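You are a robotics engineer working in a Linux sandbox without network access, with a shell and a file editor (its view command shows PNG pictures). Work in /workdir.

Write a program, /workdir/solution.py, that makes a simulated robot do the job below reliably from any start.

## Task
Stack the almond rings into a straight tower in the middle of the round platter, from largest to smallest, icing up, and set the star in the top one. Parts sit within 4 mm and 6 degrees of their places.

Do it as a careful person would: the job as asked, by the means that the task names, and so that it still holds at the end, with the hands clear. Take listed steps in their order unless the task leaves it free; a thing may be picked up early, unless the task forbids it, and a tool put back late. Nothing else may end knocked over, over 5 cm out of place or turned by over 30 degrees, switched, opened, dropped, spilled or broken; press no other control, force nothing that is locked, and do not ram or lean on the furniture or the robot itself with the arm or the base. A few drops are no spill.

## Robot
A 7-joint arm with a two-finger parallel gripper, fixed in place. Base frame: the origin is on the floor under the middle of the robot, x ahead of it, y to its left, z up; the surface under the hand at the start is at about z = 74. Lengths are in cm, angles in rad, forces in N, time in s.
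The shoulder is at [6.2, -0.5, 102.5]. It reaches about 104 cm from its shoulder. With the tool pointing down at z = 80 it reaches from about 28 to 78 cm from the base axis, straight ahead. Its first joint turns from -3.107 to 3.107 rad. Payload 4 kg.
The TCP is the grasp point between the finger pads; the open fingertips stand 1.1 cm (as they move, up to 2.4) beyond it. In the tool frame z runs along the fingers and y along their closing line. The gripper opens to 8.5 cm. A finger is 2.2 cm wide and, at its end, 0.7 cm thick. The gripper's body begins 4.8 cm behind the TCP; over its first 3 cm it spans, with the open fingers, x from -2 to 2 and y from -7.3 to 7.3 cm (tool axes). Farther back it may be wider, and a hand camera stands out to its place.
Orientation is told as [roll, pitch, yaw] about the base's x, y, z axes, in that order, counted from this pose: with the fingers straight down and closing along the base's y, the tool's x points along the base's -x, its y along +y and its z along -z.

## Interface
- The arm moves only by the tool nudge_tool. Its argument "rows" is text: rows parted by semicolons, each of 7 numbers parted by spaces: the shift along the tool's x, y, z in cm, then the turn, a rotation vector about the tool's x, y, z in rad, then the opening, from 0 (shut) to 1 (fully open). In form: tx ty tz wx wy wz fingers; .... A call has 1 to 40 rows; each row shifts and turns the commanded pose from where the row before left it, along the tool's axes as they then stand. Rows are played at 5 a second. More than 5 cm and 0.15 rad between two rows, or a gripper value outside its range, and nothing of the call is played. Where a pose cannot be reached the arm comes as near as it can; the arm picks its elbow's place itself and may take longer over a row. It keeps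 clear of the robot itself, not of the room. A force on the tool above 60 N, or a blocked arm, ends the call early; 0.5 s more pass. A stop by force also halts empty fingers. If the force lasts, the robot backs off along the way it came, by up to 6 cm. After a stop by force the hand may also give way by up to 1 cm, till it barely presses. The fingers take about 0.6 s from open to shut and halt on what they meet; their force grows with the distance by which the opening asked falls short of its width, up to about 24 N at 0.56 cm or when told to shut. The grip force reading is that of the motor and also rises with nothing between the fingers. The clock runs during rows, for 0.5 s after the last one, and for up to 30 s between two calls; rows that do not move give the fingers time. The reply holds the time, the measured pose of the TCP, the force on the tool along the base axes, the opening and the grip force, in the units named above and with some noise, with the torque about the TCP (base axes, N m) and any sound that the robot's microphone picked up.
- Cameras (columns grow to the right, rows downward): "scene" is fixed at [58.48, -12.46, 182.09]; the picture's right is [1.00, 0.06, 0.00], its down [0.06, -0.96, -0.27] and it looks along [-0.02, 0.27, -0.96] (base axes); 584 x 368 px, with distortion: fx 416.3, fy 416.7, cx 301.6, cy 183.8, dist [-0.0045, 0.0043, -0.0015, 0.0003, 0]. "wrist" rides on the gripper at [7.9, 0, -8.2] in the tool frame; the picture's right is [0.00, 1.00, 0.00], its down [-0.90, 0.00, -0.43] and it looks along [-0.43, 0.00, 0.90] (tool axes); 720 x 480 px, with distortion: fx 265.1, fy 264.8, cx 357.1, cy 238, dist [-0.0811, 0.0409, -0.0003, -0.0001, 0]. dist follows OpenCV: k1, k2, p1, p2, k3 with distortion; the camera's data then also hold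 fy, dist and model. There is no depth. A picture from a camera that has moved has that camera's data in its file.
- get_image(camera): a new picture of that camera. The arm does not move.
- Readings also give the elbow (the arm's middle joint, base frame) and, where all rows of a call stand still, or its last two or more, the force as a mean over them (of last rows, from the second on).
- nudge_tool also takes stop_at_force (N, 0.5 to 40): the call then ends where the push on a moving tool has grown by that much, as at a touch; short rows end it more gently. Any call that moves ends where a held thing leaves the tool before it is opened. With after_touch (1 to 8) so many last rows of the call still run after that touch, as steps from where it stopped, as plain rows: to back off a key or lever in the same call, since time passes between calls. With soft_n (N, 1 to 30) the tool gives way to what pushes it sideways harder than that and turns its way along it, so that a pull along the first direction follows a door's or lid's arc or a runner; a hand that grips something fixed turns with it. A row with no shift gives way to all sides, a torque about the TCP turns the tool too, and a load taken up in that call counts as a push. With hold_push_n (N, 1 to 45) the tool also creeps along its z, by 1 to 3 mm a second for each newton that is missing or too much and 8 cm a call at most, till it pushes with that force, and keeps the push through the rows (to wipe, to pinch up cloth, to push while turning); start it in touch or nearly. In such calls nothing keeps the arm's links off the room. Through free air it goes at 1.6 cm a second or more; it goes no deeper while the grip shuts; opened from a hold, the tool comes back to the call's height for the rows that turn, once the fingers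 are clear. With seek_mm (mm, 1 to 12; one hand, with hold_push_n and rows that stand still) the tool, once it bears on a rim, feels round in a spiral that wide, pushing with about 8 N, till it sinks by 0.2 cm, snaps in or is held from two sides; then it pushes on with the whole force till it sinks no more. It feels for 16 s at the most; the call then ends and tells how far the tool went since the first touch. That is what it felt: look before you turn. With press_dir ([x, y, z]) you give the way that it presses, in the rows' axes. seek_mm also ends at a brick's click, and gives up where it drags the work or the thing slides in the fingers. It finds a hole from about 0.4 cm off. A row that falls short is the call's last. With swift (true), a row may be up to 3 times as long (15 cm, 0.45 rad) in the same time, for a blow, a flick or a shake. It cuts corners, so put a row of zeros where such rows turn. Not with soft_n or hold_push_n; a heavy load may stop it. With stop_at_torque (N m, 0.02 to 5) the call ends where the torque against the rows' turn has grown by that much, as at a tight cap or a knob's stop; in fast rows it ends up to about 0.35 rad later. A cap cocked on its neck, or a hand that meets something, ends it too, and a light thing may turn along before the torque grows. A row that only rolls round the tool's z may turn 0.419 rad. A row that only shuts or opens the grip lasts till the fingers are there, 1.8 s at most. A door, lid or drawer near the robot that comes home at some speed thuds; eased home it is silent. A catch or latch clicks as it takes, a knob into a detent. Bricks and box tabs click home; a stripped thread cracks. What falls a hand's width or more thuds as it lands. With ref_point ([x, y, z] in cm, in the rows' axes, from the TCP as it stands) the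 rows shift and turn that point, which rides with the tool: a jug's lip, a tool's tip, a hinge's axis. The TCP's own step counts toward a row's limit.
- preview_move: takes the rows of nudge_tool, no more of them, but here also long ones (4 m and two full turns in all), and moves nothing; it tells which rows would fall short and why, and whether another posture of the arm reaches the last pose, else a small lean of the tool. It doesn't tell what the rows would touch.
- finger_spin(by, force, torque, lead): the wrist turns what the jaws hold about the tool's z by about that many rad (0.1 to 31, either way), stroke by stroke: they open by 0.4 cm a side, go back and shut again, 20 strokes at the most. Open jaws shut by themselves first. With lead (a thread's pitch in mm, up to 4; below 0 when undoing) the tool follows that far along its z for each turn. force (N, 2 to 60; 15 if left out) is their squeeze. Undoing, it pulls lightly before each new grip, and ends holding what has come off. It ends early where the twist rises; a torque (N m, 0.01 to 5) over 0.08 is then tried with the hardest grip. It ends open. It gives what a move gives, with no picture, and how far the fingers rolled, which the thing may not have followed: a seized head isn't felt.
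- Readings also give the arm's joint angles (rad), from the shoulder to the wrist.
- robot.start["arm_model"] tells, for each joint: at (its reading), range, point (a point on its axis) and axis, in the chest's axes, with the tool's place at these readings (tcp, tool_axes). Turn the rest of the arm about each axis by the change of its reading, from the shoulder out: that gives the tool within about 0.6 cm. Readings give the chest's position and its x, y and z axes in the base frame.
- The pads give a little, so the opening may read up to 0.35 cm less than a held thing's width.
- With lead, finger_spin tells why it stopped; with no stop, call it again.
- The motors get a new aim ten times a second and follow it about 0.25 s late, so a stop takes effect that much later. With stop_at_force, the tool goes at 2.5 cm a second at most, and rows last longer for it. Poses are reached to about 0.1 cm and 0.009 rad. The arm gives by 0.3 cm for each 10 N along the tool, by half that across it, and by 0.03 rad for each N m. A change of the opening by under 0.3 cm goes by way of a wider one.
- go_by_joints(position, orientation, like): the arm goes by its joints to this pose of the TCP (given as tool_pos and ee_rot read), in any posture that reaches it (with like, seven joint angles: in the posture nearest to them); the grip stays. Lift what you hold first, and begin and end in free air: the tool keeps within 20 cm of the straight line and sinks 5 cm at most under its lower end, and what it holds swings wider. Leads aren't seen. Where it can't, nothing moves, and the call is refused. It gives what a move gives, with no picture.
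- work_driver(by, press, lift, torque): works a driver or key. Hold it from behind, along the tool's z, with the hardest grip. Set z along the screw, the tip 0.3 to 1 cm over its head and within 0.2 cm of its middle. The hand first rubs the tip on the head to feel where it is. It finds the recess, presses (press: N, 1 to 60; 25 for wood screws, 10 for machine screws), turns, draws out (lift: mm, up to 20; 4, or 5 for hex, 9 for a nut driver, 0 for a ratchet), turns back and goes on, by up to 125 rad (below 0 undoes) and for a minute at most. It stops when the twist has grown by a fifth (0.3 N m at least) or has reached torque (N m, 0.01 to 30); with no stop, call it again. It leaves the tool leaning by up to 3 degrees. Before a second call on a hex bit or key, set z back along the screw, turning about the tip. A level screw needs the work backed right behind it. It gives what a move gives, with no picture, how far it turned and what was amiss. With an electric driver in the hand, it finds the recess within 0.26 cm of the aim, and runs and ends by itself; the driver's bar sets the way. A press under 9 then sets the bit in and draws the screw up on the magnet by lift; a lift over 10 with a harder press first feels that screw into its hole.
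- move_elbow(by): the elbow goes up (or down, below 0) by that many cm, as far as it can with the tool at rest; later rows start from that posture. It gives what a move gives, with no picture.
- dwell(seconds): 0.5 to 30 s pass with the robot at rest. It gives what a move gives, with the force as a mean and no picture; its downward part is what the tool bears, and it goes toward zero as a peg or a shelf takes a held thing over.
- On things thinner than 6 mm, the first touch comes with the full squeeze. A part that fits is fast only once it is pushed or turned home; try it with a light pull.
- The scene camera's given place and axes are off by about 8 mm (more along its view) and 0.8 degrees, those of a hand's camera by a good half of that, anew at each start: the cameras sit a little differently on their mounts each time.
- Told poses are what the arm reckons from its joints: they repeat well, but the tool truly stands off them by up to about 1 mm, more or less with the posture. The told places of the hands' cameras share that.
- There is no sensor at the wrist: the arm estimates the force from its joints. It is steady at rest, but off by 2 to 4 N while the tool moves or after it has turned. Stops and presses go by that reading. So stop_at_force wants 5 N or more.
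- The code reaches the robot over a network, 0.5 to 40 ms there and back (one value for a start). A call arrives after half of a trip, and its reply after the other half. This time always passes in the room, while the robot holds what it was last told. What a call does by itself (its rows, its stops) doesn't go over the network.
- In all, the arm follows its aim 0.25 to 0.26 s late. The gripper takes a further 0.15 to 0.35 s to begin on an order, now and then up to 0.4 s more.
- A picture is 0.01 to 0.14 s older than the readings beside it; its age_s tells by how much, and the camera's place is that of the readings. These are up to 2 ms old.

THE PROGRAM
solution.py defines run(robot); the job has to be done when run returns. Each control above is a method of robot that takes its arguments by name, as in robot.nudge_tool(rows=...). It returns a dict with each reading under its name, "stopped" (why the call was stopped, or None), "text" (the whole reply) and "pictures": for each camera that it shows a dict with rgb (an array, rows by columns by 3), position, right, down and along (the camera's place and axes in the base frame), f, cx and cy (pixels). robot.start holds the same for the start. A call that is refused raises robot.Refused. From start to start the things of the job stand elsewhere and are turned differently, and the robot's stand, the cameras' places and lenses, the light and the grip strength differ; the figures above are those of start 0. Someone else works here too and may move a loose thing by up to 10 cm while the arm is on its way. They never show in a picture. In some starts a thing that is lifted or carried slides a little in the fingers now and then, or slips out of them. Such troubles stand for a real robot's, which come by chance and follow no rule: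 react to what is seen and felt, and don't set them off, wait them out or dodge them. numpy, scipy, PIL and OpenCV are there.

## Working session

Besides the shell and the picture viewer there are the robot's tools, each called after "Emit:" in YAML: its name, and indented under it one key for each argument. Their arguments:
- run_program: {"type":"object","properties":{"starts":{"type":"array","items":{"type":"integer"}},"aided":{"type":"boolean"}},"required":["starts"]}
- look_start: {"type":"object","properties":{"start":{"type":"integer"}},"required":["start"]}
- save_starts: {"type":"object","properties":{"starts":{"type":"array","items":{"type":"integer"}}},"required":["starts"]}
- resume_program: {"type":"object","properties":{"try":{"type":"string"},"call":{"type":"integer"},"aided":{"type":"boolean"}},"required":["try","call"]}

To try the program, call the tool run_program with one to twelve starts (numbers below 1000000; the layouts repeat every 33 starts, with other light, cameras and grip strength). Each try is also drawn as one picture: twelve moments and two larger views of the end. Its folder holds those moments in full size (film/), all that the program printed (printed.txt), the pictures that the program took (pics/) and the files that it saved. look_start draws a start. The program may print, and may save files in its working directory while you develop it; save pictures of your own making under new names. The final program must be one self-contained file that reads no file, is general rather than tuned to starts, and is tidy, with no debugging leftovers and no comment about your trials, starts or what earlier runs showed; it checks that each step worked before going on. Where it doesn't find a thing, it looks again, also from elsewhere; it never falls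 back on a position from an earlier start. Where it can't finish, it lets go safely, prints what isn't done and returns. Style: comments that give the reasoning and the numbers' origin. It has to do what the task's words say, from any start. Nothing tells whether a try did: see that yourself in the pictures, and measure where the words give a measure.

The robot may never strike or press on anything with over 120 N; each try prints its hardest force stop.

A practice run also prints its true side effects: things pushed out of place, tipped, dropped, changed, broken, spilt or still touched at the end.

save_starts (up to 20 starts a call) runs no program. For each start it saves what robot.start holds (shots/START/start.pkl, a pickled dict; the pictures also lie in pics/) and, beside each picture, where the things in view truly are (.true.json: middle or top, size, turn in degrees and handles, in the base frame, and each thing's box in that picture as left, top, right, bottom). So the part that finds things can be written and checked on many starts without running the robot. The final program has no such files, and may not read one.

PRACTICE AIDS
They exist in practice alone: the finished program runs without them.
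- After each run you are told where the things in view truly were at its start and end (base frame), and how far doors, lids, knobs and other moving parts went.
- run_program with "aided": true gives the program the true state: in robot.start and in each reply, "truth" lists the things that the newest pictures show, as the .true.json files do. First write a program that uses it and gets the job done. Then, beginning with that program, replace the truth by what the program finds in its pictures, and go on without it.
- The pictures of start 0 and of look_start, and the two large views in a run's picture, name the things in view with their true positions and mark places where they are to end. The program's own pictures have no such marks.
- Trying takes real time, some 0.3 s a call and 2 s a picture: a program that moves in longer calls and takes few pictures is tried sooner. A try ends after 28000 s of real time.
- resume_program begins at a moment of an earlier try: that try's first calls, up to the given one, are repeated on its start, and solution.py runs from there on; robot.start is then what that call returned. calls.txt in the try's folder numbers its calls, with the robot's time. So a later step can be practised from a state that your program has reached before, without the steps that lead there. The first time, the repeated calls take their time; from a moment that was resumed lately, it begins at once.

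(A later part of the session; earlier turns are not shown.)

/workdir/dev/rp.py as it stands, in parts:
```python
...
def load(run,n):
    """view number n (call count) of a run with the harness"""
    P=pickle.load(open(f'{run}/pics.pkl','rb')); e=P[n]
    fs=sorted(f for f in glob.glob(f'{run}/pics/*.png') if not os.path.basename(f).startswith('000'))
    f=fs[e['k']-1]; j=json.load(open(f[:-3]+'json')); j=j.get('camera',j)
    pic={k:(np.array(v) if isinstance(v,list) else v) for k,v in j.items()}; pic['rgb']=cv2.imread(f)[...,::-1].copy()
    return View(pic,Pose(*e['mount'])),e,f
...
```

Emit:
run_program:
  starts: [34,35,43,53,60,61,65,69,71,78,82,91]
  aided: true

```text
start 34: the program ran to its end; ended at 407 s after 245 calls; force stops 0; side effects: none; picture: runs/008_start34/film.png
truly, at the start (base frame, cm): cake platter middle [43.7, 41.4, 75.6], turned -45.0 degrees; almond ring middle [10.1, 58.0, 75.6], turned -45.0 degrees; almond ring middle [49.0, 18.4, 75.6], turned -8.0 degrees; almond ring middle [72.2, 18.7, 75.6], turned 29.0 degrees; almond ring middle [33.1, 57.6, 75.6], turned 66.0 degrees; almond ring middle [65.6, -0.9, 75.4], turned -8.0 degrees; almond ring middle [22.5, 69.7, 75.6], turned 140.0 degrees; almond ring middle [60.3, 31.2, 75.6], turned 177.0 degrees; almond ring middle [19.3, 47.2, 75.6], turned 141.0 degrees; almond ring middle [28.2, 34.3, 75.6], turned -109.0 degrees; almond ring middle [10.1, 58.0, 75.6], turned -72.0 degrees; almond ring middle [49.0, 18.4, 75.6], turned -35.0 degrees; almond ring middle [72.2, 18.7, 75.6], turned 2.0 degrees; almond ring middle [33.1, 57.6, 75.6], turned 39.0 degrees; star topper middle [35.2, 25.0, 77.6], turned 174.0 degrees; grey work board middle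 [40.5, 38.2, 74.5], turned -45.0 degrees
truly, at the end (base frame, cm): cake platter middle [43.7, 41.4, 75.6], turned -45.0 degrees; almond ring middle [43.7, 41.4, 76.8], turned -70.0 degrees; almond ring middle [43.7, 41.5, 78.0], turned 16.0 degrees; almond ring middle [43.7, 41.4, 79.2], turned 68.0 degrees; almond ring middle [43.7, 41.5, 80.4], turned 45.0 degrees; almond ring middle [43.7, 41.4, 81.6], turned 14.0 degrees; almond ring middle [43.7, 41.5, 82.8], turned 149.0 degrees; almond ring middle [43.8, 41.5, 84.0], turned -167.0 degrees; almond ring middle [43.7, 41.5, 85.2], turned 105.0 degrees; almond ring middle [43.7, 41.4, 86.4], turned -116.0 degrees; almond ring middle [43.7, 41.4, 87.6], turned -113.0 degrees; almond ring middle [43.7, 41.4, 88.8], turned -18.0 degrees; almond ring middle [43.7, 41.4, 90.0], turned 29.0 degrees; almond ring middle [43.7, 41.4, 91.2], turned 27.0 degrees; star topper middle [43.7, 41.5, 93.2], turned 136.0 degrees; grey work board middle [40.5, 38.2, 74.5], turned -45.0 degrees
All rings and the star are in place.
attempts {} searches 3 doubted set() cpu 75

start 35: the program ran to its end; ended at 36 s after 23 calls; force stops 0; side effects: none; picture: runs/008_start35/film.png
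truly, at the start (base frame, cm): cake platter middle [40.3, 35.7, 75.6], turned -46.0 degrees; almond ring middle [7.1, 53.0, 75.6], turned -46.0 degrees; almond ring middle [45.2, 12.6, 75.6], turned -9.0 degrees; almond ring middle [68.3, 12.3, 75.6], turned 28.0 degrees; almond ring middle [30.1, 52.1, 75.6], turned 65.0 degrees; almond ring middle [61.3, -6.9, 75.4], turned -127.0 degrees; almond ring middle [19.7, 64.4, 75.6], turned 139.0 degrees; almond ring middle [57.7, 26.5, 75.6], turned -74.0 degrees; almond ring middle [17.8, 40.4, 75.6], turned -147.0 degrees; almond ring middle [24.6, 28.9, 75.6], turned -110.0 degrees; almond ring middle [7.1, 53.0, 75.6], turned -73.0 degrees; almond ring middle [45.2, 12.6, 75.6], turned -36.0 degrees; almond ring middle [68.3, 12.3, 75.6], turned 1.0 degrees; almond ring middle [30.1, 52.1, 75.6], turned 38.0 degrees; star topper middle [29.5, 18.3, 77.6], turned 178.0 degrees
truly, at the end (base frame, cm): cake platter middle [40.3, 35.7, 75.6], turned -46.0 degrees; almond ring middle [7.1, 53.0, 75.6], turned -46.0 degrees; almond ring middle [45.2, 12.6, 75.6], turned -9.0 degrees; almond ring middle [68.3, 12.3, 75.6], turned 28.0 degrees; almond ring middle [30.1, 52.1, 75.6], turned 65.0 degrees; almond ring middle [61.3, -6.9, 75.4], turned -127.0 degrees; almond ring middle [19.7, 64.4, 75.6], turned 139.0 degrees; almond ring middle [57.7, 26.5, 75.6], turned -74.0 degrees; almond ring middle [17.8, 40.4, 75.6], turned -147.0 degrees; almond ring middle [24.6, 28.9, 75.6], turned -110.0 degrees; almond ring middle [7.1, 53.0, 75.6], turned -73.0 degrees; almond ring middle [45.2, 12.6, 75.6], turned -36.0 degrees; almond ring middle [68.3, 12.3, 75.6], turned 1.0 degrees; almond ring middle [30.1, 52.1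, 75.6], turned 38.0 degrees; star topper middle [29.5, 18.3, 77.6], turned 178.0 degrees; grey work board middle [37.1, 32.5, 74.5], turned -46.0 degrees
Stopped: the platter can't be felt where it is seen.
Not in place: the 14.6 cm ring, the 13.8 cm ring, the 13.0 cm ring, the 12.2 cm ring, the 11.4 cm ring, the 10.6 cm ring, the 9.8 cm ring, the 9.0 cm ring, the 8.2 cm ring, the 7.4 cm ring, the 6.6 cm ring, the 5.8 cm ring, the 5.0 cm ring, the star.
attempts {} searches 0 doubted set() cpu 1

start 43: the program ran to its end; ended at 510 s after 264 calls; force stops 0; side effects: none; picture: runs/008_start43/film.png
truly, at the start (base frame, cm): cake platter middle [50.0, -15.0, 75.6], turned -90.0 degrees; almond ring middle [38.0, 20.5, 75.6], turned -90.0 degrees; almond ring middle [37.5, -35.0, 75.6], turned -53.0 degrees; almond ring middle [54.0, -51.2, 75.6], turned -16.0 degrees; almond ring middle [54.0, 4.0, 75.6], turned 21.0 degrees; almond ring middle [37.0, -51.5, 75.6], turned 58.0 degrees; almond ring middle [55.0, 20.0, 75.6], turned 95.0 degrees; almond ring middle [56.7, -35.2, 75.6], turned 17.0 degrees; almond ring middle [39.6, 5.9, 75.6], turned -175.0 degrees; almond ring middle [34.0, -9.0, 75.6], turned -154.0 degrees; almond ring middle [38.0, 20.5, 75.6], turned -117.0 degrees; almond ring middle [37.5, -35.0, 75.6], turned -80.0 degrees; almond ring middle [54.0, -51.2, 75.6], turned -43.0 degrees; almond ring middle [54.0, 4.0, 75.6], turned -6.0 degrees; star topper middle [29.9, 5.6, 77.6], turned 37.0 degrees; grey work board middle [45.5, -15.0, 74.5], turned -90.0 degrees
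truly, at the end (base frame, cm): cake platter middle [50.0, -15.0, 75.6], turned -90.0 degrees; almond ring middle [50.1, -15.0, 76.8], turned -125.0 degrees; almond ring middle [50.0, -15.0, 78.0], turned -33.0 degrees; almond ring middle [50.1, -15.0, 79.2], turned 18.0 degrees; almond ring middle [50.1, -15.0, 80.4], turned 6.0 degrees; almond ring middle [50.0, -14.9, 81.6], turned 105.0 degrees; almond ring middle [50.1, -15.0, 82.8], turned 46.0 degrees; almond ring middle [50.0, -15.0, 84.0], turned 22.0 degrees; almond ring middle [50.0, -15.0, 85.2], turned 157.0 degrees; almond ring middle [50.0, -15.0, 86.4], turned -142.0 degrees; almond ring middle [50.1, -15.0, 87.6], turned -166.0 degrees; almond ring middle [50.0, -15.0, 88.8], turned -54.0 degrees; almond ring middle [50.0, -15.0, 90.0], turned -10.0 degrees; almond ring middle [50.1, -15.0, 91.2], turned -78.0 degrees; star topper middle [50.1, -15.1, 93.2], turned 90.0 degrees; grey work board middle [45.5, -15.0, 74.5], turned -90.0 degrees
All rings and the star are in place.
attempts {13.8: 2, 5.0: 2} searches 3 doubted set() cpu 132

start 53: the program ran to its end; ended at 401 s after 237 calls; force stops 0; side effects: none; picture: runs/008_start53/film.png
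truly, at the start (base frame, cm): cake platter middle [50.4, 40.7, 75.6], turned -45.0 degrees; almond ring middle [16.7, 57.2, 75.6], turned -45.0 degrees; almond ring middle [55.9, 17.8, 75.6], turned -8.0 degrees; almond ring middle [79.0, 18.1, 75.6], turned 29.0 degrees; almond ring middle [39.7, 56.9, 75.6], turned 66.0 degrees; almond ring middle [73.0, -1.7, 75.4], turned 108.0 degrees; almond ring middle [29.0, 68.9, 75.6], turned 140.0 degrees; almond ring middle [67.1, 30.6, 75.6], turned 177.0 degrees; almond ring middle [27.8, 44.8, 75.6], turned -146.0 degrees; almond ring middle [34.9, 33.6, 75.6], turned -109.0 degrees; almond ring middle [16.7, 57.2, 75.6], turned -72.0 degrees; almond ring middle [55.9, 17.8, 75.6], turned -35.0 degrees; almond ring middle [79.0, 18.1, 75.6], turned 2.0 degrees; almond ring middle [39.7, 56.9, 75.6], turned 39.0 degrees; star topper middle [39.6, 22.6, 77.6], turned -140.0 degrees; grey work board middle [47.3, 37.5, 74.5], turned -45.0 degrees
truly, at the end (base frame, cm): cake platter middle [50.4, 40.7, 75.6], turned -45.0 degrees; almond ring middle [50.4, 40.7, 76.8], turned -68.0 degrees; almond ring middle [50.4, 40.8, 78.0], turned -1.0 degrees; almond ring middle [50.4, 40.7, 79.2], turned -23.0 degrees; almond ring middle [50.4, 40.7, 80.4], turned 46.0 degrees; almond ring middle [50.4, 40.7, 81.6], turned 136.0 degrees; almond ring middle [50.4, 40.7, 82.8], turned 165.0 degrees; almond ring middle [50.4, 40.7, 84.0], turned -165.0 degrees; almond ring middle [50.4, 40.7, 85.2], turned -177.0 degrees; almond ring middle [50.5, 40.7, 86.4], turned -101.0 degrees; almond ring middle [50.4, 40.7, 87.6], turned -111.0 degrees; almond ring middle [50.4, 40.7, 88.8], turned -16.0 degrees; almond ring middle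 [50.4, 40.7, 90.0], turned 30.0 degrees; almond ring middle [50.3, 40.7, 91.2], turned 29.0 degrees; star topper middle [50.3, 40.7, 93.2], turned 136.0 degrees; grey work board middle [47.3, 37.5, 74.5], turned -45.0 degrees
All rings and the star are in place.
attempts {} searches 2 doubted set() cpu 72

start 60: the program ran to its end; ended at 395 s after 238 calls; force stops 0; side effects: none; picture: runs/008_start60/film.png
truly, at the start (base frame, cm): cake platter middle [50.1, -16.2, 75.6], turned -91.0 degrees; almond ring middle [38.5, 19.5, 75.6], turned -91.0 degrees; almond ring middle [37.4, -36.0, 75.6], turned -54.0 degrees; almond ring middle [53.7, -52.4, 75.6], turned -17.0 degrees; almond ring middle [54.3, 2.8, 75.6], turned 20.0 degrees; almond ring middle [36.8, -59.8, 75.6], turned 165.0 degrees; almond ring middle [55.5, 18.8, 75.6], turned 94.0 degrees; almond ring middle [54.4, -35.2, 75.6], turned 131.0 degrees; almond ring middle [37.3, 3.0, 75.6], turned 168.0 degrees; almond ring middle [34.2, -10.0, 75.6], turned -155.0 degrees; almond ring middle [38.5, 19.5, 75.6], turned -118.0 degrees; almond ring middle [37.4, -36.0, 75.6], turned -81.0 degrees; almond ring middle [53.7, -52.4, 75.6], turned -44.0 degrees; almond ring middle [54.3, 2.8, 75.6], turned -7.0 degrees; star topper middle [27.4, 1.1, 76.6], turned 29.0 degrees; grey work board middle [45.6, -16.1, 74.5], turned -91.0 degrees
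truly, at the end (base frame, cm): cake platter middle [50.1, -16.2, 75.6], turned -91.0 degrees; almond ring middle [50.2, -16.2, 76.8], turned -127.0 degrees; almond ring middle [50.2, -16.2, 78.0], turned -31.0 degrees; almond ring middle [50.2, -16.1, 79.2], turned 3.0 degrees; almond ring middle [50.1, -16.2, 80.4], turned 2.0 degrees; almond ring middle [50.1, -16.2, 81.6], turned -152.0 degrees; almond ring middle [50.1, -16.3, 82.8], turned 45.0 degrees; almond ring middle [50.2, -16.3, 84.0], turned 149.0 degrees; almond ring middle [50.1, -16.2, 85.2], turned 145.0 degrees; almond ring middle [50.1, -16.2, 86.4], turned -146.0 degrees; almond ring middle [50.1, -16.2, 87.6], turned -173.0 degrees; almond ring middle [50.1, -16.2, 88.8], turned -55.0 degrees; almond ring middle [50.1, -16.2, 90.0], turned -11.0 degrees; almond ring middle [50.2, -16.2, 91.2], turned -36.0 degrees; star topper middle [50.2, -16.2, 93.2], turned 89.0 degrees; grey work board middle [45.6, -16.1, 74.5], turned -91.0 degrees
All rings and the star are in place.
attempts {} searches 2 doubted set() cpu 70

start 61: the program ran to its end; ended at 438 s after 254 calls; force stops 0; side effects: none; picture: runs/008_start61/film.png
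truly, at the start (base frame, cm): cake platter middle [49.1, -8.4, 75.6], turned -89.0 degrees; almond ring middle [36.5, 26.9, 75.6], turned -89.0 degrees; almond ring middle [36.9, -28.6, 75.6], turned -52.0 degrees; almond ring middle [53.7, -44.5, 75.6], turned -15.0 degrees; almond ring middle [52.7, 10.7, 75.6], turned 22.0 degrees; almond ring middle [36.6, -54.0, 75.4], turned -19.0 degrees; almond ring middle [53.5, 26.7, 75.6], turned 96.0 degrees; almond ring middle [53.9, -27.3, 75.6], turned 133.0 degrees; almond ring middle [35.7, 10.4, 75.6], turned 170.0 degrees; almond ring middle [33.0, -2.7, 75.6], turned -153.0 degrees; almond ring middle [36.5, 26.9, 75.6], turned -116.0 degrees; almond ring middle [36.9, -28.6, 75.6], turned -79.0 degrees; almond ring middle [53.7, -44.5, 75.6], turned -42.0 degrees; almond ring middle [52.7, 10.7, 75.6], turned -5.0 degrees; star topper middle [31.0, -42.8, 77.6], turned -7.0 degrees; grey work board middle [44.6, -8.5, 74.5], turned -89.0 degrees
truly, at the end (base frame, cm): cake platter middle [49.1, -8.4, 75.6], turned -89.0 degrees; almond ring middle [49.1, -8.5, 76.8], turned -145.0 degrees; almond ring middle [49.2, -8.4, 78.0], turned -25.0 degrees; almond ring middle [49.1, -8.4, 79.2], turned 31.0 degrees; almond ring middle [49.1, -8.4, 80.4], turned 5.0 degrees; almond ring middle [49.1, -8.4, 81.6], turned -3.0 degrees; almond ring middle [49.1, -8.5, 82.8], turned 61.0 degrees; almond ring middle [49.0, -8.4, 84.0], turned 149.0 degrees; almond ring middle [49.1, -8.4, 85.2], turned 148.0 degrees; almond ring middle [49.1, -8.4, 86.4], turned -157.0 degrees; almond ring middle [49.1, -8.4, 87.6], turned -171.0 degrees; almond ring middle [49.0, -8.4, 88.8], turned -54.0 degrees; almond ring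 middle [49.0, -8.4, 90.0], turned -9.0 degrees; almond ring middle [49.0, -8.4, 91.2], turned -30.0 degrees; star topper middle [49.0, -8.3, 93.2], turned -89.0 degrees; grey work board middle [44.6, -8.5, 74.5], turned -89.0 degrees
All rings and the star are in place.
attempts {10.6: 2} searches 3 doubted set() cpu 84

start 65: the program ran to its end; ended at 401 s after 249 calls; force stops 0; side effects: none; picture: runs/008_start65/film.png
truly, at the start (base frame, cm): cake platter middle [62.5, 28.2, 75.6], turned -47.0 degrees; almond ring middle [29.5, 45.9, 75.6], turned -47.0 degrees; almond ring middle [67.1, 5.0, 75.6], turned -10.0 degrees; almond ring middle [90.2, 4.5, 75.6], turned 27.0 degrees; almond ring middle [52.5, 44.8, 75.6], turned 64.0 degrees; almond ring middle [78.0, -7.4, 75.6], turned 101.0 degrees; almond ring middle [41.0, 56.9, 75.6], turned 145.0 degrees; almond ring middle [80.0, 18.0, 75.6], turned -95.0 degrees; almond ring middle [39.5, 35.1, 75.6], turned -79.0 degrees; almond ring middle [46.8, 21.6, 75.6], turned -111.0 degrees; almond ring middle [29.5, 45.9, 75.6], turned -74.0 degrees; almond ring middle [67.1, 5.0, 75.6], turned -37.0 degrees; almond ring middle [90.2, 4.5, 75.6], turned 0.0 degrees; almond ring middle [52.5, 44.8, 75.6], turned 37.0 degrees; star topper middle [52.4, 12.4, 77.6], turned -120.0 degrees
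truly, at the end (base frame, cm): cake platter middle [62.5, 28.2, 75.6], turned -47.0 degrees; almond ring middle [62.6, 28.3, 76.8], turned -77.0 degrees; almond ring middle [62.6, 28.1, 78.0], turned 16.0 degrees; almond ring middle [62.5, 28.2, 79.2], turned 52.0 degrees; almond ring middle [62.6, 28.2, 80.4], turned 40.0 degrees; almond ring middle [62.5, 28.2, 81.6], turned 101.0 degrees; almond ring middle [62.6, 28.3, 82.8], turned 115.0 degrees; almond ring middle [62.6, 28.2, 84.0], turned -108.0 degrees; almond ring middle [62.6, 28.1, 85.2], turned -97.0 degrees; almond ring middle [62.6, 28.2, 86.4], turned -118.0 degrees; almond ring middle [62.5, 28.2, 87.6], turned -113.0 degrees; almond ring middle [62.5, 28.2, 88.8], turned -21.0 degrees; almond ring middle [62.6, 28.2, 90.0], turned 29.0 degrees; almond ring middle [62.5, 28.2, 91.2], turned 24.0 degrees; star topper middle [62.4, 28.2, 93.2], turned 134.0 degrees; grey work board middle [59.3, 25.1, 74.5], turned -47.0 degrees
All rings and the star are in place.
attempts {5.8: 2} searches 3 doubted set() cpu 62

start 69: the program ran to its end; ended at 394 s after 239 calls; force stops 0; side effects: none; picture: runs/008_start69/film.png
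truly, at the start (base frame, cm): cake platter middle [57.6, 33.3, 75.6], turned -44.0 degrees; almond ring middle [23.7, 49.2, 75.6], turned -44.0 degrees; almond ring middle [63.4, 10.4, 75.6], turned -7.0 degrees; almond ring middle [86.5, 11.1, 75.6], turned 30.0 degrees; almond ring middle [46.7, 49.3, 75.6], turned 67.0 degrees; almond ring middle [76.7, -2.2, 75.6], turned -149.0 degrees; almond ring middle [35.8, 61.1, 75.6], turned 141.0 degrees; almond ring middle [74.5, 23.4, 75.6], turned 178.0 degrees; almond ring middle [34.9, 37.0, 75.6], turned -145.0 degrees; almond ring middle [43.8, 22.8, 75.6], turned 23.0 degrees; almond ring middle [23.7, 49.2, 75.6], turned -71.0 degrees; almond ring middle [63.4, 10.4, 75.6], turned -34.0 degrees; almond ring middle [86.5, 11.1, 75.6], turned 3.0 degrees; almond ring middle [46.7, 49.3, 75.6], turned 40.0 degrees; star topper middle [51.2, 17.9, 77.6], turned -44.0 degrees
truly, at the end (base frame, cm): cake platter middle [57.6, 33.3, 75.6], turned -44.0 degrees; almond ring middle [57.6, 33.4, 76.8], turned -73.0 degrees; almond ring middle [57.6, 33.3, 78.0], turned 5.0 degrees; almond ring middle [57.7, 33.3, 79.2], turned 57.0 degrees; almond ring middle [57.7, 33.3, 80.4], turned 43.0 degrees; almond ring middle [57.6, 33.3, 81.6], turned -137.0 degrees; almond ring middle [57.6, 33.3, 82.8], turned 103.0 degrees; almond ring middle [57.6, 33.4, 84.0], turned 150.0 degrees; almond ring middle [57.7, 33.3, 85.2], turned -163.0 degrees; almond ring middle [57.6, 33.3, 86.4], turned 24.0 degrees; almond ring middle [57.7, 33.4, 87.6], turned -110.0 degrees; almond ring middle [57.7, 33.3, 88.8], turned -17.0 degrees; almond ring middle [57.6, 33.3, 90.0], turned 30.0 degrees; almond ring middle [57.6,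 33.3, 91.2], turned 25.0 degrees; star topper middle [57.6, 33.4, 93.2], turned -44.0 degrees; grey work board middle [54.5, 30.0, 74.5], turned -44.0 degrees
All rings and the star are in place.
attempts {} searches 2 doubted set() cpu 69

start 71: the program ran to its end; ended at 418 s after 245 calls; force stops 0; side effects: none; picture: runs/008_start71/film.png
truly, at the start (base frame, cm): cake platter middle [46.7, 30.8, 75.6], turned -44.0 degrees; almond ring middle [12.7, 46.6, 75.6], turned -44.0 degrees; almond ring middle [52.5, 8.0, 75.6], turned -7.0 degrees; almond ring middle [75.6, 8.7, 75.6], turned 30.0 degrees; almond ring middle [35.7, 46.8, 75.6], turned 67.0 degrees; almond ring middle [65.1, -5.7, 75.6], turned 56.0 degrees; almond ring middle [24.8, 58.6, 75.6], turned 141.0 degrees; almond ring middle [63.5, 21.0, 75.6], turned 178.0 degrees; almond ring middle [23.9, 34.5, 75.6], turned -145.0 degrees; almond ring middle [33.0, 21.2, 75.6], turned -35.0 degrees; almond ring middle [12.7, 46.6, 75.6], turned -71.0 degrees; almond ring middle [52.5, 8.0, 75.6], turned -34.0 degrees; almond ring middle [75.6, 8.7, 75.6], turned 3.0 degrees; almond ring middle [35.7, 46.8, 75.6], turned 40.0 degrees; star topper middle [36.6, 13.0, 77.6], turned 155.0 degrees; grey work board middle [43.6, 27.5, 74.5], turned -44.0 degrees
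truly, at the end (base frame, cm): cake platter middle [46.7, 30.8, 75.6], turned -44.0 degrees; almond ring middle [46.7, 30.8, 76.8], turned -83.0 degrees; almond ring middle [46.7, 30.8, 78.0], turned 21.0 degrees; almond ring middle [46.6, 30.8, 79.2], turned 57.0 degrees; almond ring middle [46.8, 30.8, 80.4], turned 47.0 degrees; almond ring middle [46.7, 30.8, 81.6], turned 108.0 degrees; almond ring middle [46.8, 30.8, 82.8], turned 105.0 degrees; almond ring middle [46.6, 30.8, 84.0], turned -164.0 degrees; almond ring middle [46.7, 30.8, 85.2], turned -178.0 degrees; almond ring middle [46.7, 30.8, 86.4], turned -31.0 degrees; almond ring middle [46.7, 30.8, 87.6], turned -110.0 degrees; almond ring middle [46.7, 30.8, 88.8], turned -1.0 degrees; almond ring middle [46.7, 30.7, 90.0], turned 32.0 degrees; almond ring middle [46.6, 30.8, 91.2], turned 14.0 degrees; star topper middle [46.6, 30.8, 93.2], turned 137.0 degrees; grey work board middle [43.5, 27.5, 74.5], turned -44.0 degrees
All rings and the star are in place.
attempts {7.4: 2} searches 2 doubted set() cpu 81

start 78: the program ran to its end; ended at 418 s after 246 calls; force stops 0; side effects: none; picture: runs/008_start78/film.png
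truly, at the start (base frame, cm): cake platter middle [53.0, 37.8, 75.6], turned -46.0 degrees; almond ring middle [19.7, 54.9, 75.6], turned -46.0 degrees; almond ring middle [58.0, 14.7, 75.6], turned -9.0 degrees; almond ring middle [81.1, 14.6, 75.6], turned 28.0 degrees; almond ring middle [42.6, 54.2, 75.6], turned 65.0 degrees; almond ring middle [69.1, 2.6, 75.6], turned 102.0 degrees; almond ring middle [32.2, 66.4, 75.6], turned 139.0 degrees; almond ring middle [69.5, 27.3, 75.6], turned 176.0 degrees; almond ring middle [30.4, 42.4, 75.6], turned -147.0 degrees; almond ring middle [37.4, 31.0, 75.6], turned -110.0 degrees; almond ring middle [19.7, 54.9, 75.6], turned -73.0 degrees; almond ring middle [58.0, 14.7, 75.6], turned -36.0 degrees; almond ring middle [81.1, 14.6, 75.6], turned 1.0 degrees; almond ring middle [42.6, 54.2, 75.6], turned 38.0 degrees; star topper middle [40.1, 18.7, 76.6], turned 95.0 degrees; grey work board middle [49.8, 34.7, 74.5], turned -46.0 degrees
truly, at the end (base frame, cm): cake platter middle [53.0, 37.8, 75.6], turned -46.0 degrees; almond ring middle [53.1, 37.8, 76.8], turned -68.0 degrees; almond ring middle [53.0, 37.9, 78.0], turned 1.0 degrees; almond ring middle [53.0, 37.8, 79.2], turned 24.0 degrees; almond ring middle [53.1, 37.8, 80.4], turned 44.0 degrees; almond ring middle [53.1, 37.7, 81.6], turned 145.0 degrees; almond ring middle [53.0, 37.8, 82.8], turned 101.0 degrees; almond ring middle [53.0, 37.7, 84.0], turned -168.0 degrees; almond ring middle [53.0, 37.7, 85.2], turned -180.0 degrees; almond ring middle [53.1, 37.8, 86.4], turned -104.0 degrees; almond ring middle [53.0, 37.8, 87.6], turned -113.0 degrees; almond ring middle [53.0, 37.8, 88.8], turned -18.0 degrees; almond ring middle [53.0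, 37.8, 90.0], turned 28.0 degrees; almond ring middle [53.1, 37.8, 91.2], turned 27.0 degrees; star topper middle [53.1, 37.8, 93.2], turned 135.0 degrees; grey work board middle [49.8, 34.7, 74.5], turned -46.0 degrees
All rings and the star are in place.
attempts {10.6: 2} searches 3 doubted set() cpu 79

start 82: the program ran to its end; ended at 410 s after 244 calls; force stops 0; side effects: none; picture: runs/008_start82/film.png
truly, at the start (base frame, cm): cake platter middle [46.1, 36.3, 75.6], turned -45.0 degrees; almond ring middle [12.5, 53.0, 75.6], turned -45.0 degrees; almond ring middle [51.4, 13.4, 75.6], turned -8.0 degrees; almond ring middle [74.5, 13.6, 75.6], turned 29.0 degrees; almond ring middle [35.5, 52.6, 75.6], turned 66.0 degrees; almond ring middle [63.5, -0.4, 75.6], turned 47.0 degrees; almond ring middle [24.8, 64.6, 75.6], turned 140.0 degrees; almond ring middle [62.7, 26.1, 75.6], turned 177.0 degrees; almond ring middle [23.4, 38.1, 75.6], turned -174.0 degrees; almond ring middle [31.6, 27.4, 75.6], turned -12.0 degrees; almond ring middle [12.5, 53.0, 75.6], turned -72.0 degrees; almond ring middle [51.4, 13.4, 75.6], turned -35.0 degrees; almond ring middle [74.5, 13.6, 75.6], turned 2.0 degrees; almond ring middle [35.5, 52.6, 75.6], turned 39.0 degrees; star topper middle [39.3, 21.1, 77.6], turned -45.0 degrees; grey work board middle [42.9, 33.2, 74.5], turned -45.0 degrees
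truly, at the end (base frame, cm): cake platter middle [46.1, 36.3, 75.6], turned -45.0 degrees; almond ring middle [46.1, 36.4, 76.8], turned -85.0 degrees; almond ring middle [46.0, 36.4, 78.0], turned 16.0 degrees; almond ring middle [46.1, 36.4, 79.2], turned 55.0 degrees; almond ring middle [46.1, 36.4, 80.4], turned 48.0 degrees; almond ring middle [46.0, 36.4, 81.6], turned 90.0 degrees; almond ring middle [46.1, 36.4, 82.8], turned 103.0 degrees; almond ring middle [46.1, 36.5, 84.0], turned -166.0 degrees; almond ring middle [46.1, 36.4, 85.2], turned 156.0 degrees; almond ring middle [46.1, 36.5, 86.4], turned -22.0 degrees; almond ring middle [46.1, 36.4, 87.6], turned -113.0 degrees; almond ring middle [46.1, 36.4, 88.8], turned -2.0 degrees; almond ring middle [46.0, 36.4, 90.0], turned 29.0 degrees; almond ring middle [46.1, 36.4, 91.2], turned 71.0 degrees; star topper middle [46.1, 36.5, 93.2], turned -45.0 degrees; grey work board middle [42.9, 33.2, 74.5], turned -45.0 degrees
All rings and the star are in place.
attempts {5.0: 2} searches 2 doubted set() cpu 73

start 91: the program ran to its end; ended at 436 s after 249 calls; force stops 0; side effects: none; picture: runs/008_start91/film.png
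truly, at the start (base frame, cm): cake platter middle [54.0, 37.7, 75.6], turned -44.0 degrees; almond ring middle [20.3, 53.9, 75.6], turned -44.0 degrees; almond ring middle [59.6, 14.8, 75.6], turned -7.0 degrees; almond ring middle [82.7, 15.2, 75.6], turned 30.0 degrees; almond ring middle [43.2, 53.8, 75.6], turned 67.0 degrees; almond ring middle [73.5, -1.6, 75.6], turned -170.0 degrees; almond ring middle [32.5, 65.7, 75.6], turned 141.0 degrees; almond ring middle [70.8, 27.6, 75.6], turned 178.0 degrees; almond ring middle [31.4, 41.6, 75.6], turned -145.0 degrees; almond ring middle [38.6, 30.4, 75.6], turned -108.0 degrees; almond ring middle [20.3, 53.9, 75.6], turned -71.0 degrees; almond ring middle [59.6, 14.8, 75.6], turned -34.0 degrees; almond ring middle [82.7, 15.2, 75.6], turned 3.0 degrees; almond ring middle [43.2, 53.8, 75.6], turned 40.0 degrees; star topper middle [45.9, 23.4, 77.6], turned 59.0 degrees; grey work board middle [50.9, 34.4, 74.5], turned -44.0 degrees
truly, at the end (base frame, cm): cake platter middle [54.0, 37.7, 75.6], turned -44.0 degrees; almond ring middle [54.1, 37.7, 76.8], turned -69.0 degrees; almond ring middle [54.1, 37.8, 78.0], turned 2.0 degrees; almond ring middle [54.1, 37.8, 79.2], turned 23.0 degrees; almond ring middle [54.1, 37.7, 80.4], turned 47.0 degrees; almond ring middle [54.0, 37.7, 81.6], turned -128.0 degrees; almond ring middle [54.1, 37.8, 82.8], turned 117.0 degrees; almond ring middle [54.1, 37.7, 84.0], turned 178.0 degrees; almond ring middle [54.0, 37.7, 85.2], turned -163.0 degrees; almond ring middle [54.1, 37.7, 86.4], turned -119.0 degrees; almond ring middle [54.0, 37.8, 87.6], turned -112.0 degrees; almond ring middle [54.1, 37.7, 88.8], turned -17.0 degrees; almond ring middle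 [54.1, 37.7, 90.0], turned 29.0 degrees; almond ring middle [54.0, 37.8, 91.2], turned 26.0 degrees; star topper middle [54.1, 37.8, 93.2], turned 135.0 degrees; grey work board middle [50.9, 34.4, 74.5], turned -44.0 degrees
All rings and the star are in place.
attempts {10.6: 2} searches 3 doubted set() cpu 95
```

```bash
cd /workdir; sed 's/ J \[[^]]*\]//' runs/008_start35/log.txt | sed 's/stopped in row/row/; s/the force on the tool changed by as much as was aske//' | cut -c1-150; for s in 43 61 65 71 78 82 91; do echo == $s; grep -n "STOP\|SOUND\|BAD\|put_aside\|-> False" runs/008_start$s/log.txt | grep -v "w 0.0 J.*force on the tool" | sed 's/ J \[[^]]*\]//' | cut -c1-200; done
```

```text
#3 rows 27  t 5.5 [42.1, 34.81, 100.86] e [0.19, -3.15, 0.4] w 8.53  
 fit_platter V4 [39.83, 35.89, 76.2] (1.50 0.60 0.20) -> [40.07, 35.89, 77.76] ERR [-0.23, 0.19, 1.56] truetilt 0 0.0s
find_platter V4 76.20 -> [40.07, 35.89, 77.76]  0.1s
board_bearing V4 75.00 0.81 -> 0.76  0.1s
 #5 rows 7  t 7.1 [42.22, 34.72, 100.26] e [2.15, -1.17, 17.13] w 0.0  
 #6 rows 39 G t 8.6 [42.33, 34.74, 99.89] e [2.26, -1.15, 22.76] w 0.0  
 #7 rows 2  t 9.5 [42.24, 34.72, 100.84] e [1.04, -0.59, 11.33] w 0.0  
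 #8 rows 40 G t 11.8 [42.24, 34.7, 99.54] e [2.07, -1.13, 21.32] w 0.0  
 #9 rows 8 G t 13.9 [42.32, 34.7, 98.69] e [2.25, -1.19, 21.56] w 0.0  
 #10 rows 2  t 14.8 [42.21, 34.6, 99.67] e [1.01, -0.69, 10.76] w 0.0  
 #11 rows 40 G t 16.5 [42.33, 34.72, 99.19] e [2.2, -1.13, 21.47] w 0.0  
 #12 rows 6 G t 18.2 [42.42, 34.68, 98.69] e [2.35, -1.21, 21.56] w 0.0  
 #13 rows 2  t 19.1 [42.32, 34.55, 99.67] e [1.07, -0.73, 10.76] w 0.0  
 #14 rows 40 G t 21.4 [42.37, 34.56, 98.34] e [2.24, -1.29, 20.62] w 0.0  
 #15 rows 6 G t 23.6 [42.56, 34.65, 97.89] e [2.49, -1.24, 20.76] w 0.0  
 #16 rows 2  t 25.3 [42.41, 34.63, 98.81] e [1.09, -0.64, 10.3] w 0.0  
 #17 rows 40 G t 28.6 [42.43, 34.58, 97.92] e [2.33, -1.29, 20.56] w 0.0  
 #18 rows 4 G t 29.9 [42.46, 34.52, 97.69] e [2.39, -1.37, 20.56] w 0.0  
 #19 rows 2  t 30.8 [42.43, 34.46, 98.75] e [1.16, -0.74, 10.34] w 0.0  
 #20 rows 40 G t 32.5 [42.5, 34.49, 98.21] e [2.4, -1.38, 20.85] w 0.0  
 #21 rows 4 G t 34.0 [42.66, 34.61, 98.0] e [2.59, -1.28, 20.87] w 0.0  
 #22 rows 2  t 34.9 [42.51, 34.5, 98.97] e [1.14, -0.75, 10.4] w 0.0  
#23 rows 4  t 36.2 [42.37, 34.34, 104.0] e [0.43, -0.53, 5.23] w 0.0  
== 43
68:  #43 rows 10  t 88.1 [51.45, -9.05, 83.44] e [0.02, 0.04, 0.43] w 0.0 STOP stopped in row 10: the held thing left the tool; the commanded pose is[-3.4, -0.7, -1.8] 
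71: deliver -> False  0.1s
461:  #229 rows 5  t 457.3 [53.88, 3.9, 83.38] e [-0.06, -0.01, 0.01] w 0.0 STOP stopped in row 5: the held thing left the tool; the commanded pose is [1.4, 1.5, -0.3] 
464: pick -> False  0.6s
== 61
218: pick -> False  0.5s
== 65
401: pick -> False  0.1s
== 71
331: pick -> False  0.2s
== 78
201:  #104 rows 17 G t 192.2 [34.74, 62.67, 78.53] e [-0.05, -0.01, 0.92] w 2.99 STOP stopped in row 16: the force on the tool changed by as much as was ask[-1.4, 0.9, 0.9] 
204: pick -> False  0.3s
== 82
432:  #211 rows 5  t 361.1 [35.55, 52.62, 83.36] e [0.01, -0.02, 0.06] w 0.0 STOP stopped in row 5: the held thing left the tool; the commanded pose is [0.9, 0.9, -0.7] 
435: pick -> False  0.3s
== 91
214:  #109 rows 13  t 215.1 [48.89, 44.98, 86.51] e [-7.95, 10.96, -1.29] w 0.0 STOP stopped in row 9: the held thing left the tool; the commanded pose is [4.3, -2.7, 0.0] 
217: deliver -> False  0.1s
```

```bash
cd /workdir; head -7 runs/008_start35/log.txt | cut -c1-150; sed -n '193,216p' runs/008_start78/log.txt | sed 's/ J \[[^]]*\]//' | cut -c1-150; echo; sed -n '212,226p' runs/008_start91/log.txt | sed 's/ J \[[^]]*\]//' | cut -c1-150; echo; sed -n '68,82p' runs/008_start43/log.txt | sed 's/ J \[[^]]*\]//' | cut -c1-150; python3 - <<'E'
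import pickle,numpy as np
for s in range(33):
    st=pickle.load(open(f'shots/{s}/start.pkl','rb')); print(s,np.round(st['tool_pos']).tolist(),np.round(st['joint angles'],1).tolist()) if s<6 or abs(st['joint angles'][2])>.5 or abs(st['joint angles'][6])>2.8 else 0
E
```

```text
#3 rows 27  t 5.5 [42.1, 34.81, 100.86] e [0.19, -3.15, 0.4] w 8.53 J [3.1, -0.8, 1.6, 1.6, 0.9, 1.4, -0.5]  
 fit_platter V4 [39.83, 35.89, 76.2] (1.50 0.60 0.20) -> [40.07, 35.89, 77.76] ERR [-0.23, 0.19, 1.56] truetilt 0 0.0s
find_platter V4 76.20 -> [40.07, 35.89, 77.76]  0.1s
board_bearing V4 75.00 0.81 -> 0.76  0.1s
 #5 rows 7  t 7.1 [42.22, 34.72, 100.26] e [2.15, -1.17, 17.13] w 0.0 J [3.1, -0.8, 1.6, 1.6, 0.9, 1.4, -0.5]  
 #6 rows 39 G t 8.6 [42.33, 34.74, 99.89] e [2.26, -1.15, 22.76] w 0.0 J [3.1, -0.8, 1.7, 1.6, 0.9, 1.3, -0.5]  
 #7 rows 2  t 9.5 [42.24, 34.72, 100.84] e [1.04, -0.59, 11.33] w 0.0 J [3.1, -0.8, 1.7, 1.6, 0.9, 1.3, -0.5]  
advance -> None  4.5s
>advance  10.60
 #101 rows 10  t 185.6 [34.64, 62.66, 83.67] e [-0.17, -0.02, -0.02] w 2.99  
 find_rings V102 (..) 75.62 -> {10.6 5.0 8.2 7.4}  1.2s
 find_star V102 75.02 -> Fit(None m0.00 s0.00)  0.0s
 measure_ring V102 10.60 P(32.27 66.45 75.68 t0.0) -> Fit(P(32.25 66.45 75.61 t0.1) m0.99 s0.92) ERR [0.05, 0.05, 0.01] truetilt 0 0.0s
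 >pick  10.60
  #103 rows 2  t 188.4 [34.87, 62.67, 83.65] e [0.08, -0.01, 0.04] w 2.99  
  #104 rows 17 G t 192.2 [34.74, 62.67, 78.53] e [-0.05, -0.01, 0.92] w 2.99 STOP stopped in row 16: the force on the tool changed by as much as was a
  #105 rows 1  t 193.0 [34.75, 62.69, 78.54] e [0.01, 0.02, 0.01] w 2.99  
  #106 rows 5  t 194.5 [34.81, 62.62, 84.57] e [0.06, -0.06, 0.03] w 2.99  
 pick -> False  0.3s
advance -> None  2.2s
>advance  10.60
 #107 rows 6  t 196.6 [36.02, 63.86, 83.65] e [0.02, -0.0, -0.02] w 2.99  
 find_rings V108 (..) 75.62 -> {5.0}  2.9s
 find_star V108 75.02 -> Fit(None m0.00 s0.00)  0.0s
 measure_ring V108 10.60 P(32.25 66.45 75.61 t0.1) -> Fit(P(32.71 65.94 75.22 t10.2) m0.06 s0.93) ERR [1.61, 7.94, -0.38] truetilt 0 0.7s
 >search  10.60 [32.25, 66.45, 75.61]
  #109 rows 9  t 202.7 [32.18, 66.56, 89.18] e [0.04, 0.04, -0.03] w 2.99  
  find_rings V110 (..) 75.62 -> {9.0 10.6 5.0}  1.2s
  find_star V110 75.02 -> Fit(None m0.00 s0.00)  0.0s
 search -> None  1.3s
 #111 rows 8  t 206.5 [34.8, 55.41, 83.66] e [-0.04, -0.07, 0.04] w 2.99  

 pick -> True  0.3s
 >deliver  10.60
  #109 rows 13  t 215.1 [48.89, 44.98, 86.51] e [-7.95, 10.96, -1.29] w 0.0 STOP stopped in row 9: the held thing left the tool; the commanded pose is
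  #110 rows 1  t 217.0 [48.97, 44.92, 86.53] e [0.08, -0.06, 0.02] w 3.01  
  #111 rows 5  t 218.5 [48.44, 45.45, 92.46] e [-0.49, 0.5, -0.06] w 3.01  
 deliver -> False  0.1s
advance -> None  3.4s
>advance  10.60
 >search  10.60 [48.44, 45.45, 75.02]
  #112 rows 6  t 220.3 [48.21, 45.69, 88.68] e [-0.29, 0.24, -0.0] w 3.01  
  find_rings V113 (..) 75.62 -> {10.6 5.0}  2.2s
   measure_star V113 [46.32, 23.36, 76.22] (76.22 75.22) -> Fit(P(45.67 22.24 75.22 t0.0) m0.63 s1.00) ERR [-0.23, -1.16, -0.98] truetilt 0 0.2s
  find_star V113 75.02 -> Fit(P(45.67 22.24 75.22 t0.0) m0.63 s1.00) ERR [-0.23, -1.16, -0.98] truetilt 0 0.3s
 search -> None  2.7s
 #114 rows 8  t 225.4 [38.57, 59.88, 83.58] e [-0.24, 0.04, -0.09] w 3.01  

  #43 rows 10  t 88.1 [51.45, -9.05, 83.44] e [0.02, 0.04, 0.43] w 0.0 STOP stopped in row 10: the held thing left the tool; the commanded pose is[-3.
  #44 rows 1  t 89.5 [51.42, -9.05, 83.42] e [-0.03, 0.0, -0.02] w 3.0  
  #45 rows 5  t 91.0 [51.39, -9.08, 89.46] e [-0.05, -0.03, 0.03] w 3.0  
 deliver -> False  0.1s
advance -> None  3.8s
>advance  13.80
 >search  13.80 [51.39, -9.08, 75.01]
  #46 rows 9  t 93.4 [51.33, -9.16, 88.58] e [0.03, -0.01, -0.0] w 3.0  
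  find_rings V47 (..) 75.61 -> {12.2 9.0 9.8 5.0}  2.0s
   measure_star V47 [30.08, 5.72, 76.21] (76.21 75.21) -> Fit(P(28.62 6.11 75.21 t0.1) m0.49 s0.52) ERR [-1.28, 0.51, -0.99] truetilt 0 0.2s
  find_star V47 75.01 -> Fit(P(28.62 6.11 75.21 t0.1) m0.49 s0.52) ERR [-1.28, 0.51, -0.99] truetilt 0 0.2s
  find_fallen_ring V47 13.80 75.61 [49.92, -15.04, 78.01] -> Fit(None m0.00 s0.00)  11.1s
  #48 rows 18  t 111.0 [51.45, -9.14, 88.54] e [-0.0, 0.03, -0.04] w 3.0  
  find_rings V49 (..) 75.61 -> {5.0 12.2 8.2}  2.7s
  find_star V49 75.01 -> Fit(None m0.00 s0.00)  0.0s
0 [45.0, 28.0, 101.0] [0.5, 0.5, -0.2, 1.4, 0.1, 1.3, 2.4]
1 [46.0, 5.0, 103.0] [-0.6, 0.4, -1.1, 1.6, 0.4, 1.3, 2.6]
2 [16.0, 43.0, 105.0] [1.3, 0.3, -0.1, 1.4, 0.0, 1.4, 1.8]
3 [37.0, 28.0, 102.0] [0.6, 0.3, -0.1, 1.6, 0.0, 1.2, 2.4]
4 [42.0, -3.0, 110.0] [1.0, 0.5, 1.8, 1.6, -0.5, 1.6, -2.4]
5 [42.0, 7.0, 107.0] [-0.8, 0.5, -1.5, 1.6, 0.5, 1.5, 2.5]
6 [38.0, 18.0, 101.0] [-0.0, 0.2, -0.7, 1.7, 0.2, 1.2, 2.4]
7 [45.0, 16.0, 100.0] [-0.1, 0.4, -0.8, 1.6, 0.3, 1.2, 2.5]
8 [43.0, 17.0, 106.0] [-0.0, 0.3, -0.6, 1.5, 0.2, 1.4, 2.6]
9 [54.0, 6.0, 101.0] [-0.4, 0.6, -0.9, 1.4, 0.5, 1.4, 2.6]
10 [48.0, -15.0, 102.0] [0.2, 0.4, 0.7, 1.5, -0.3, 1.3, -2.5]
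13 [43.0, 17.0, 106.0] [-0.0, 0.3, -0.6, 1.5, 0.2, 1.4, 2.5]
16 [40.0, 11.0, 110.0] [-0.7, 0.4, -1.5, 1.5, 0.4, 1.5, 2.4]
19 [51.0, -19.0, 102.0] [0.0, 0.5, 0.7, 1.4, -0.3, 1.4, -2.5]
20 [46.0, -4.0, 106.0] [2.1, -0.8, 1.4, 1.6, 0.8, 1.7, 2.4]
21 [42.0, 10.0, 110.0] [-0.7, 0.4, -1.4, 1.5, 0.4, 1.6, 2.4]
24 [51.0, 17.0, 100.0] [-0.0, 0.5, -0.7, 1.4, 0.3, 1.3, 2.5]
25 [46.0, -1.0, 106.0] [2.2, -0.8, 1.4, 1.6, 0.8, 1.7, 2.4]
28 [45.0, 10.0, 109.0] [-0.5, 0.4, -1.2, 1.4, 0.4, 1.5, 2.5]
29 [46.0, -3.0, 105.0] [2.1, -0.8, 1.4, 1.6, 0.8, 1.7, 2.4]
30 [50.0, -0.0, 99.0] [0.8, 0.7, 1.4, 1.6, -0.7, 1.5, -2.4]
32 [46.0, 8.0, 109.0] [-0.6, 0.5, -1.4, 1.4, 0.5, 1.6, 2.4]
```

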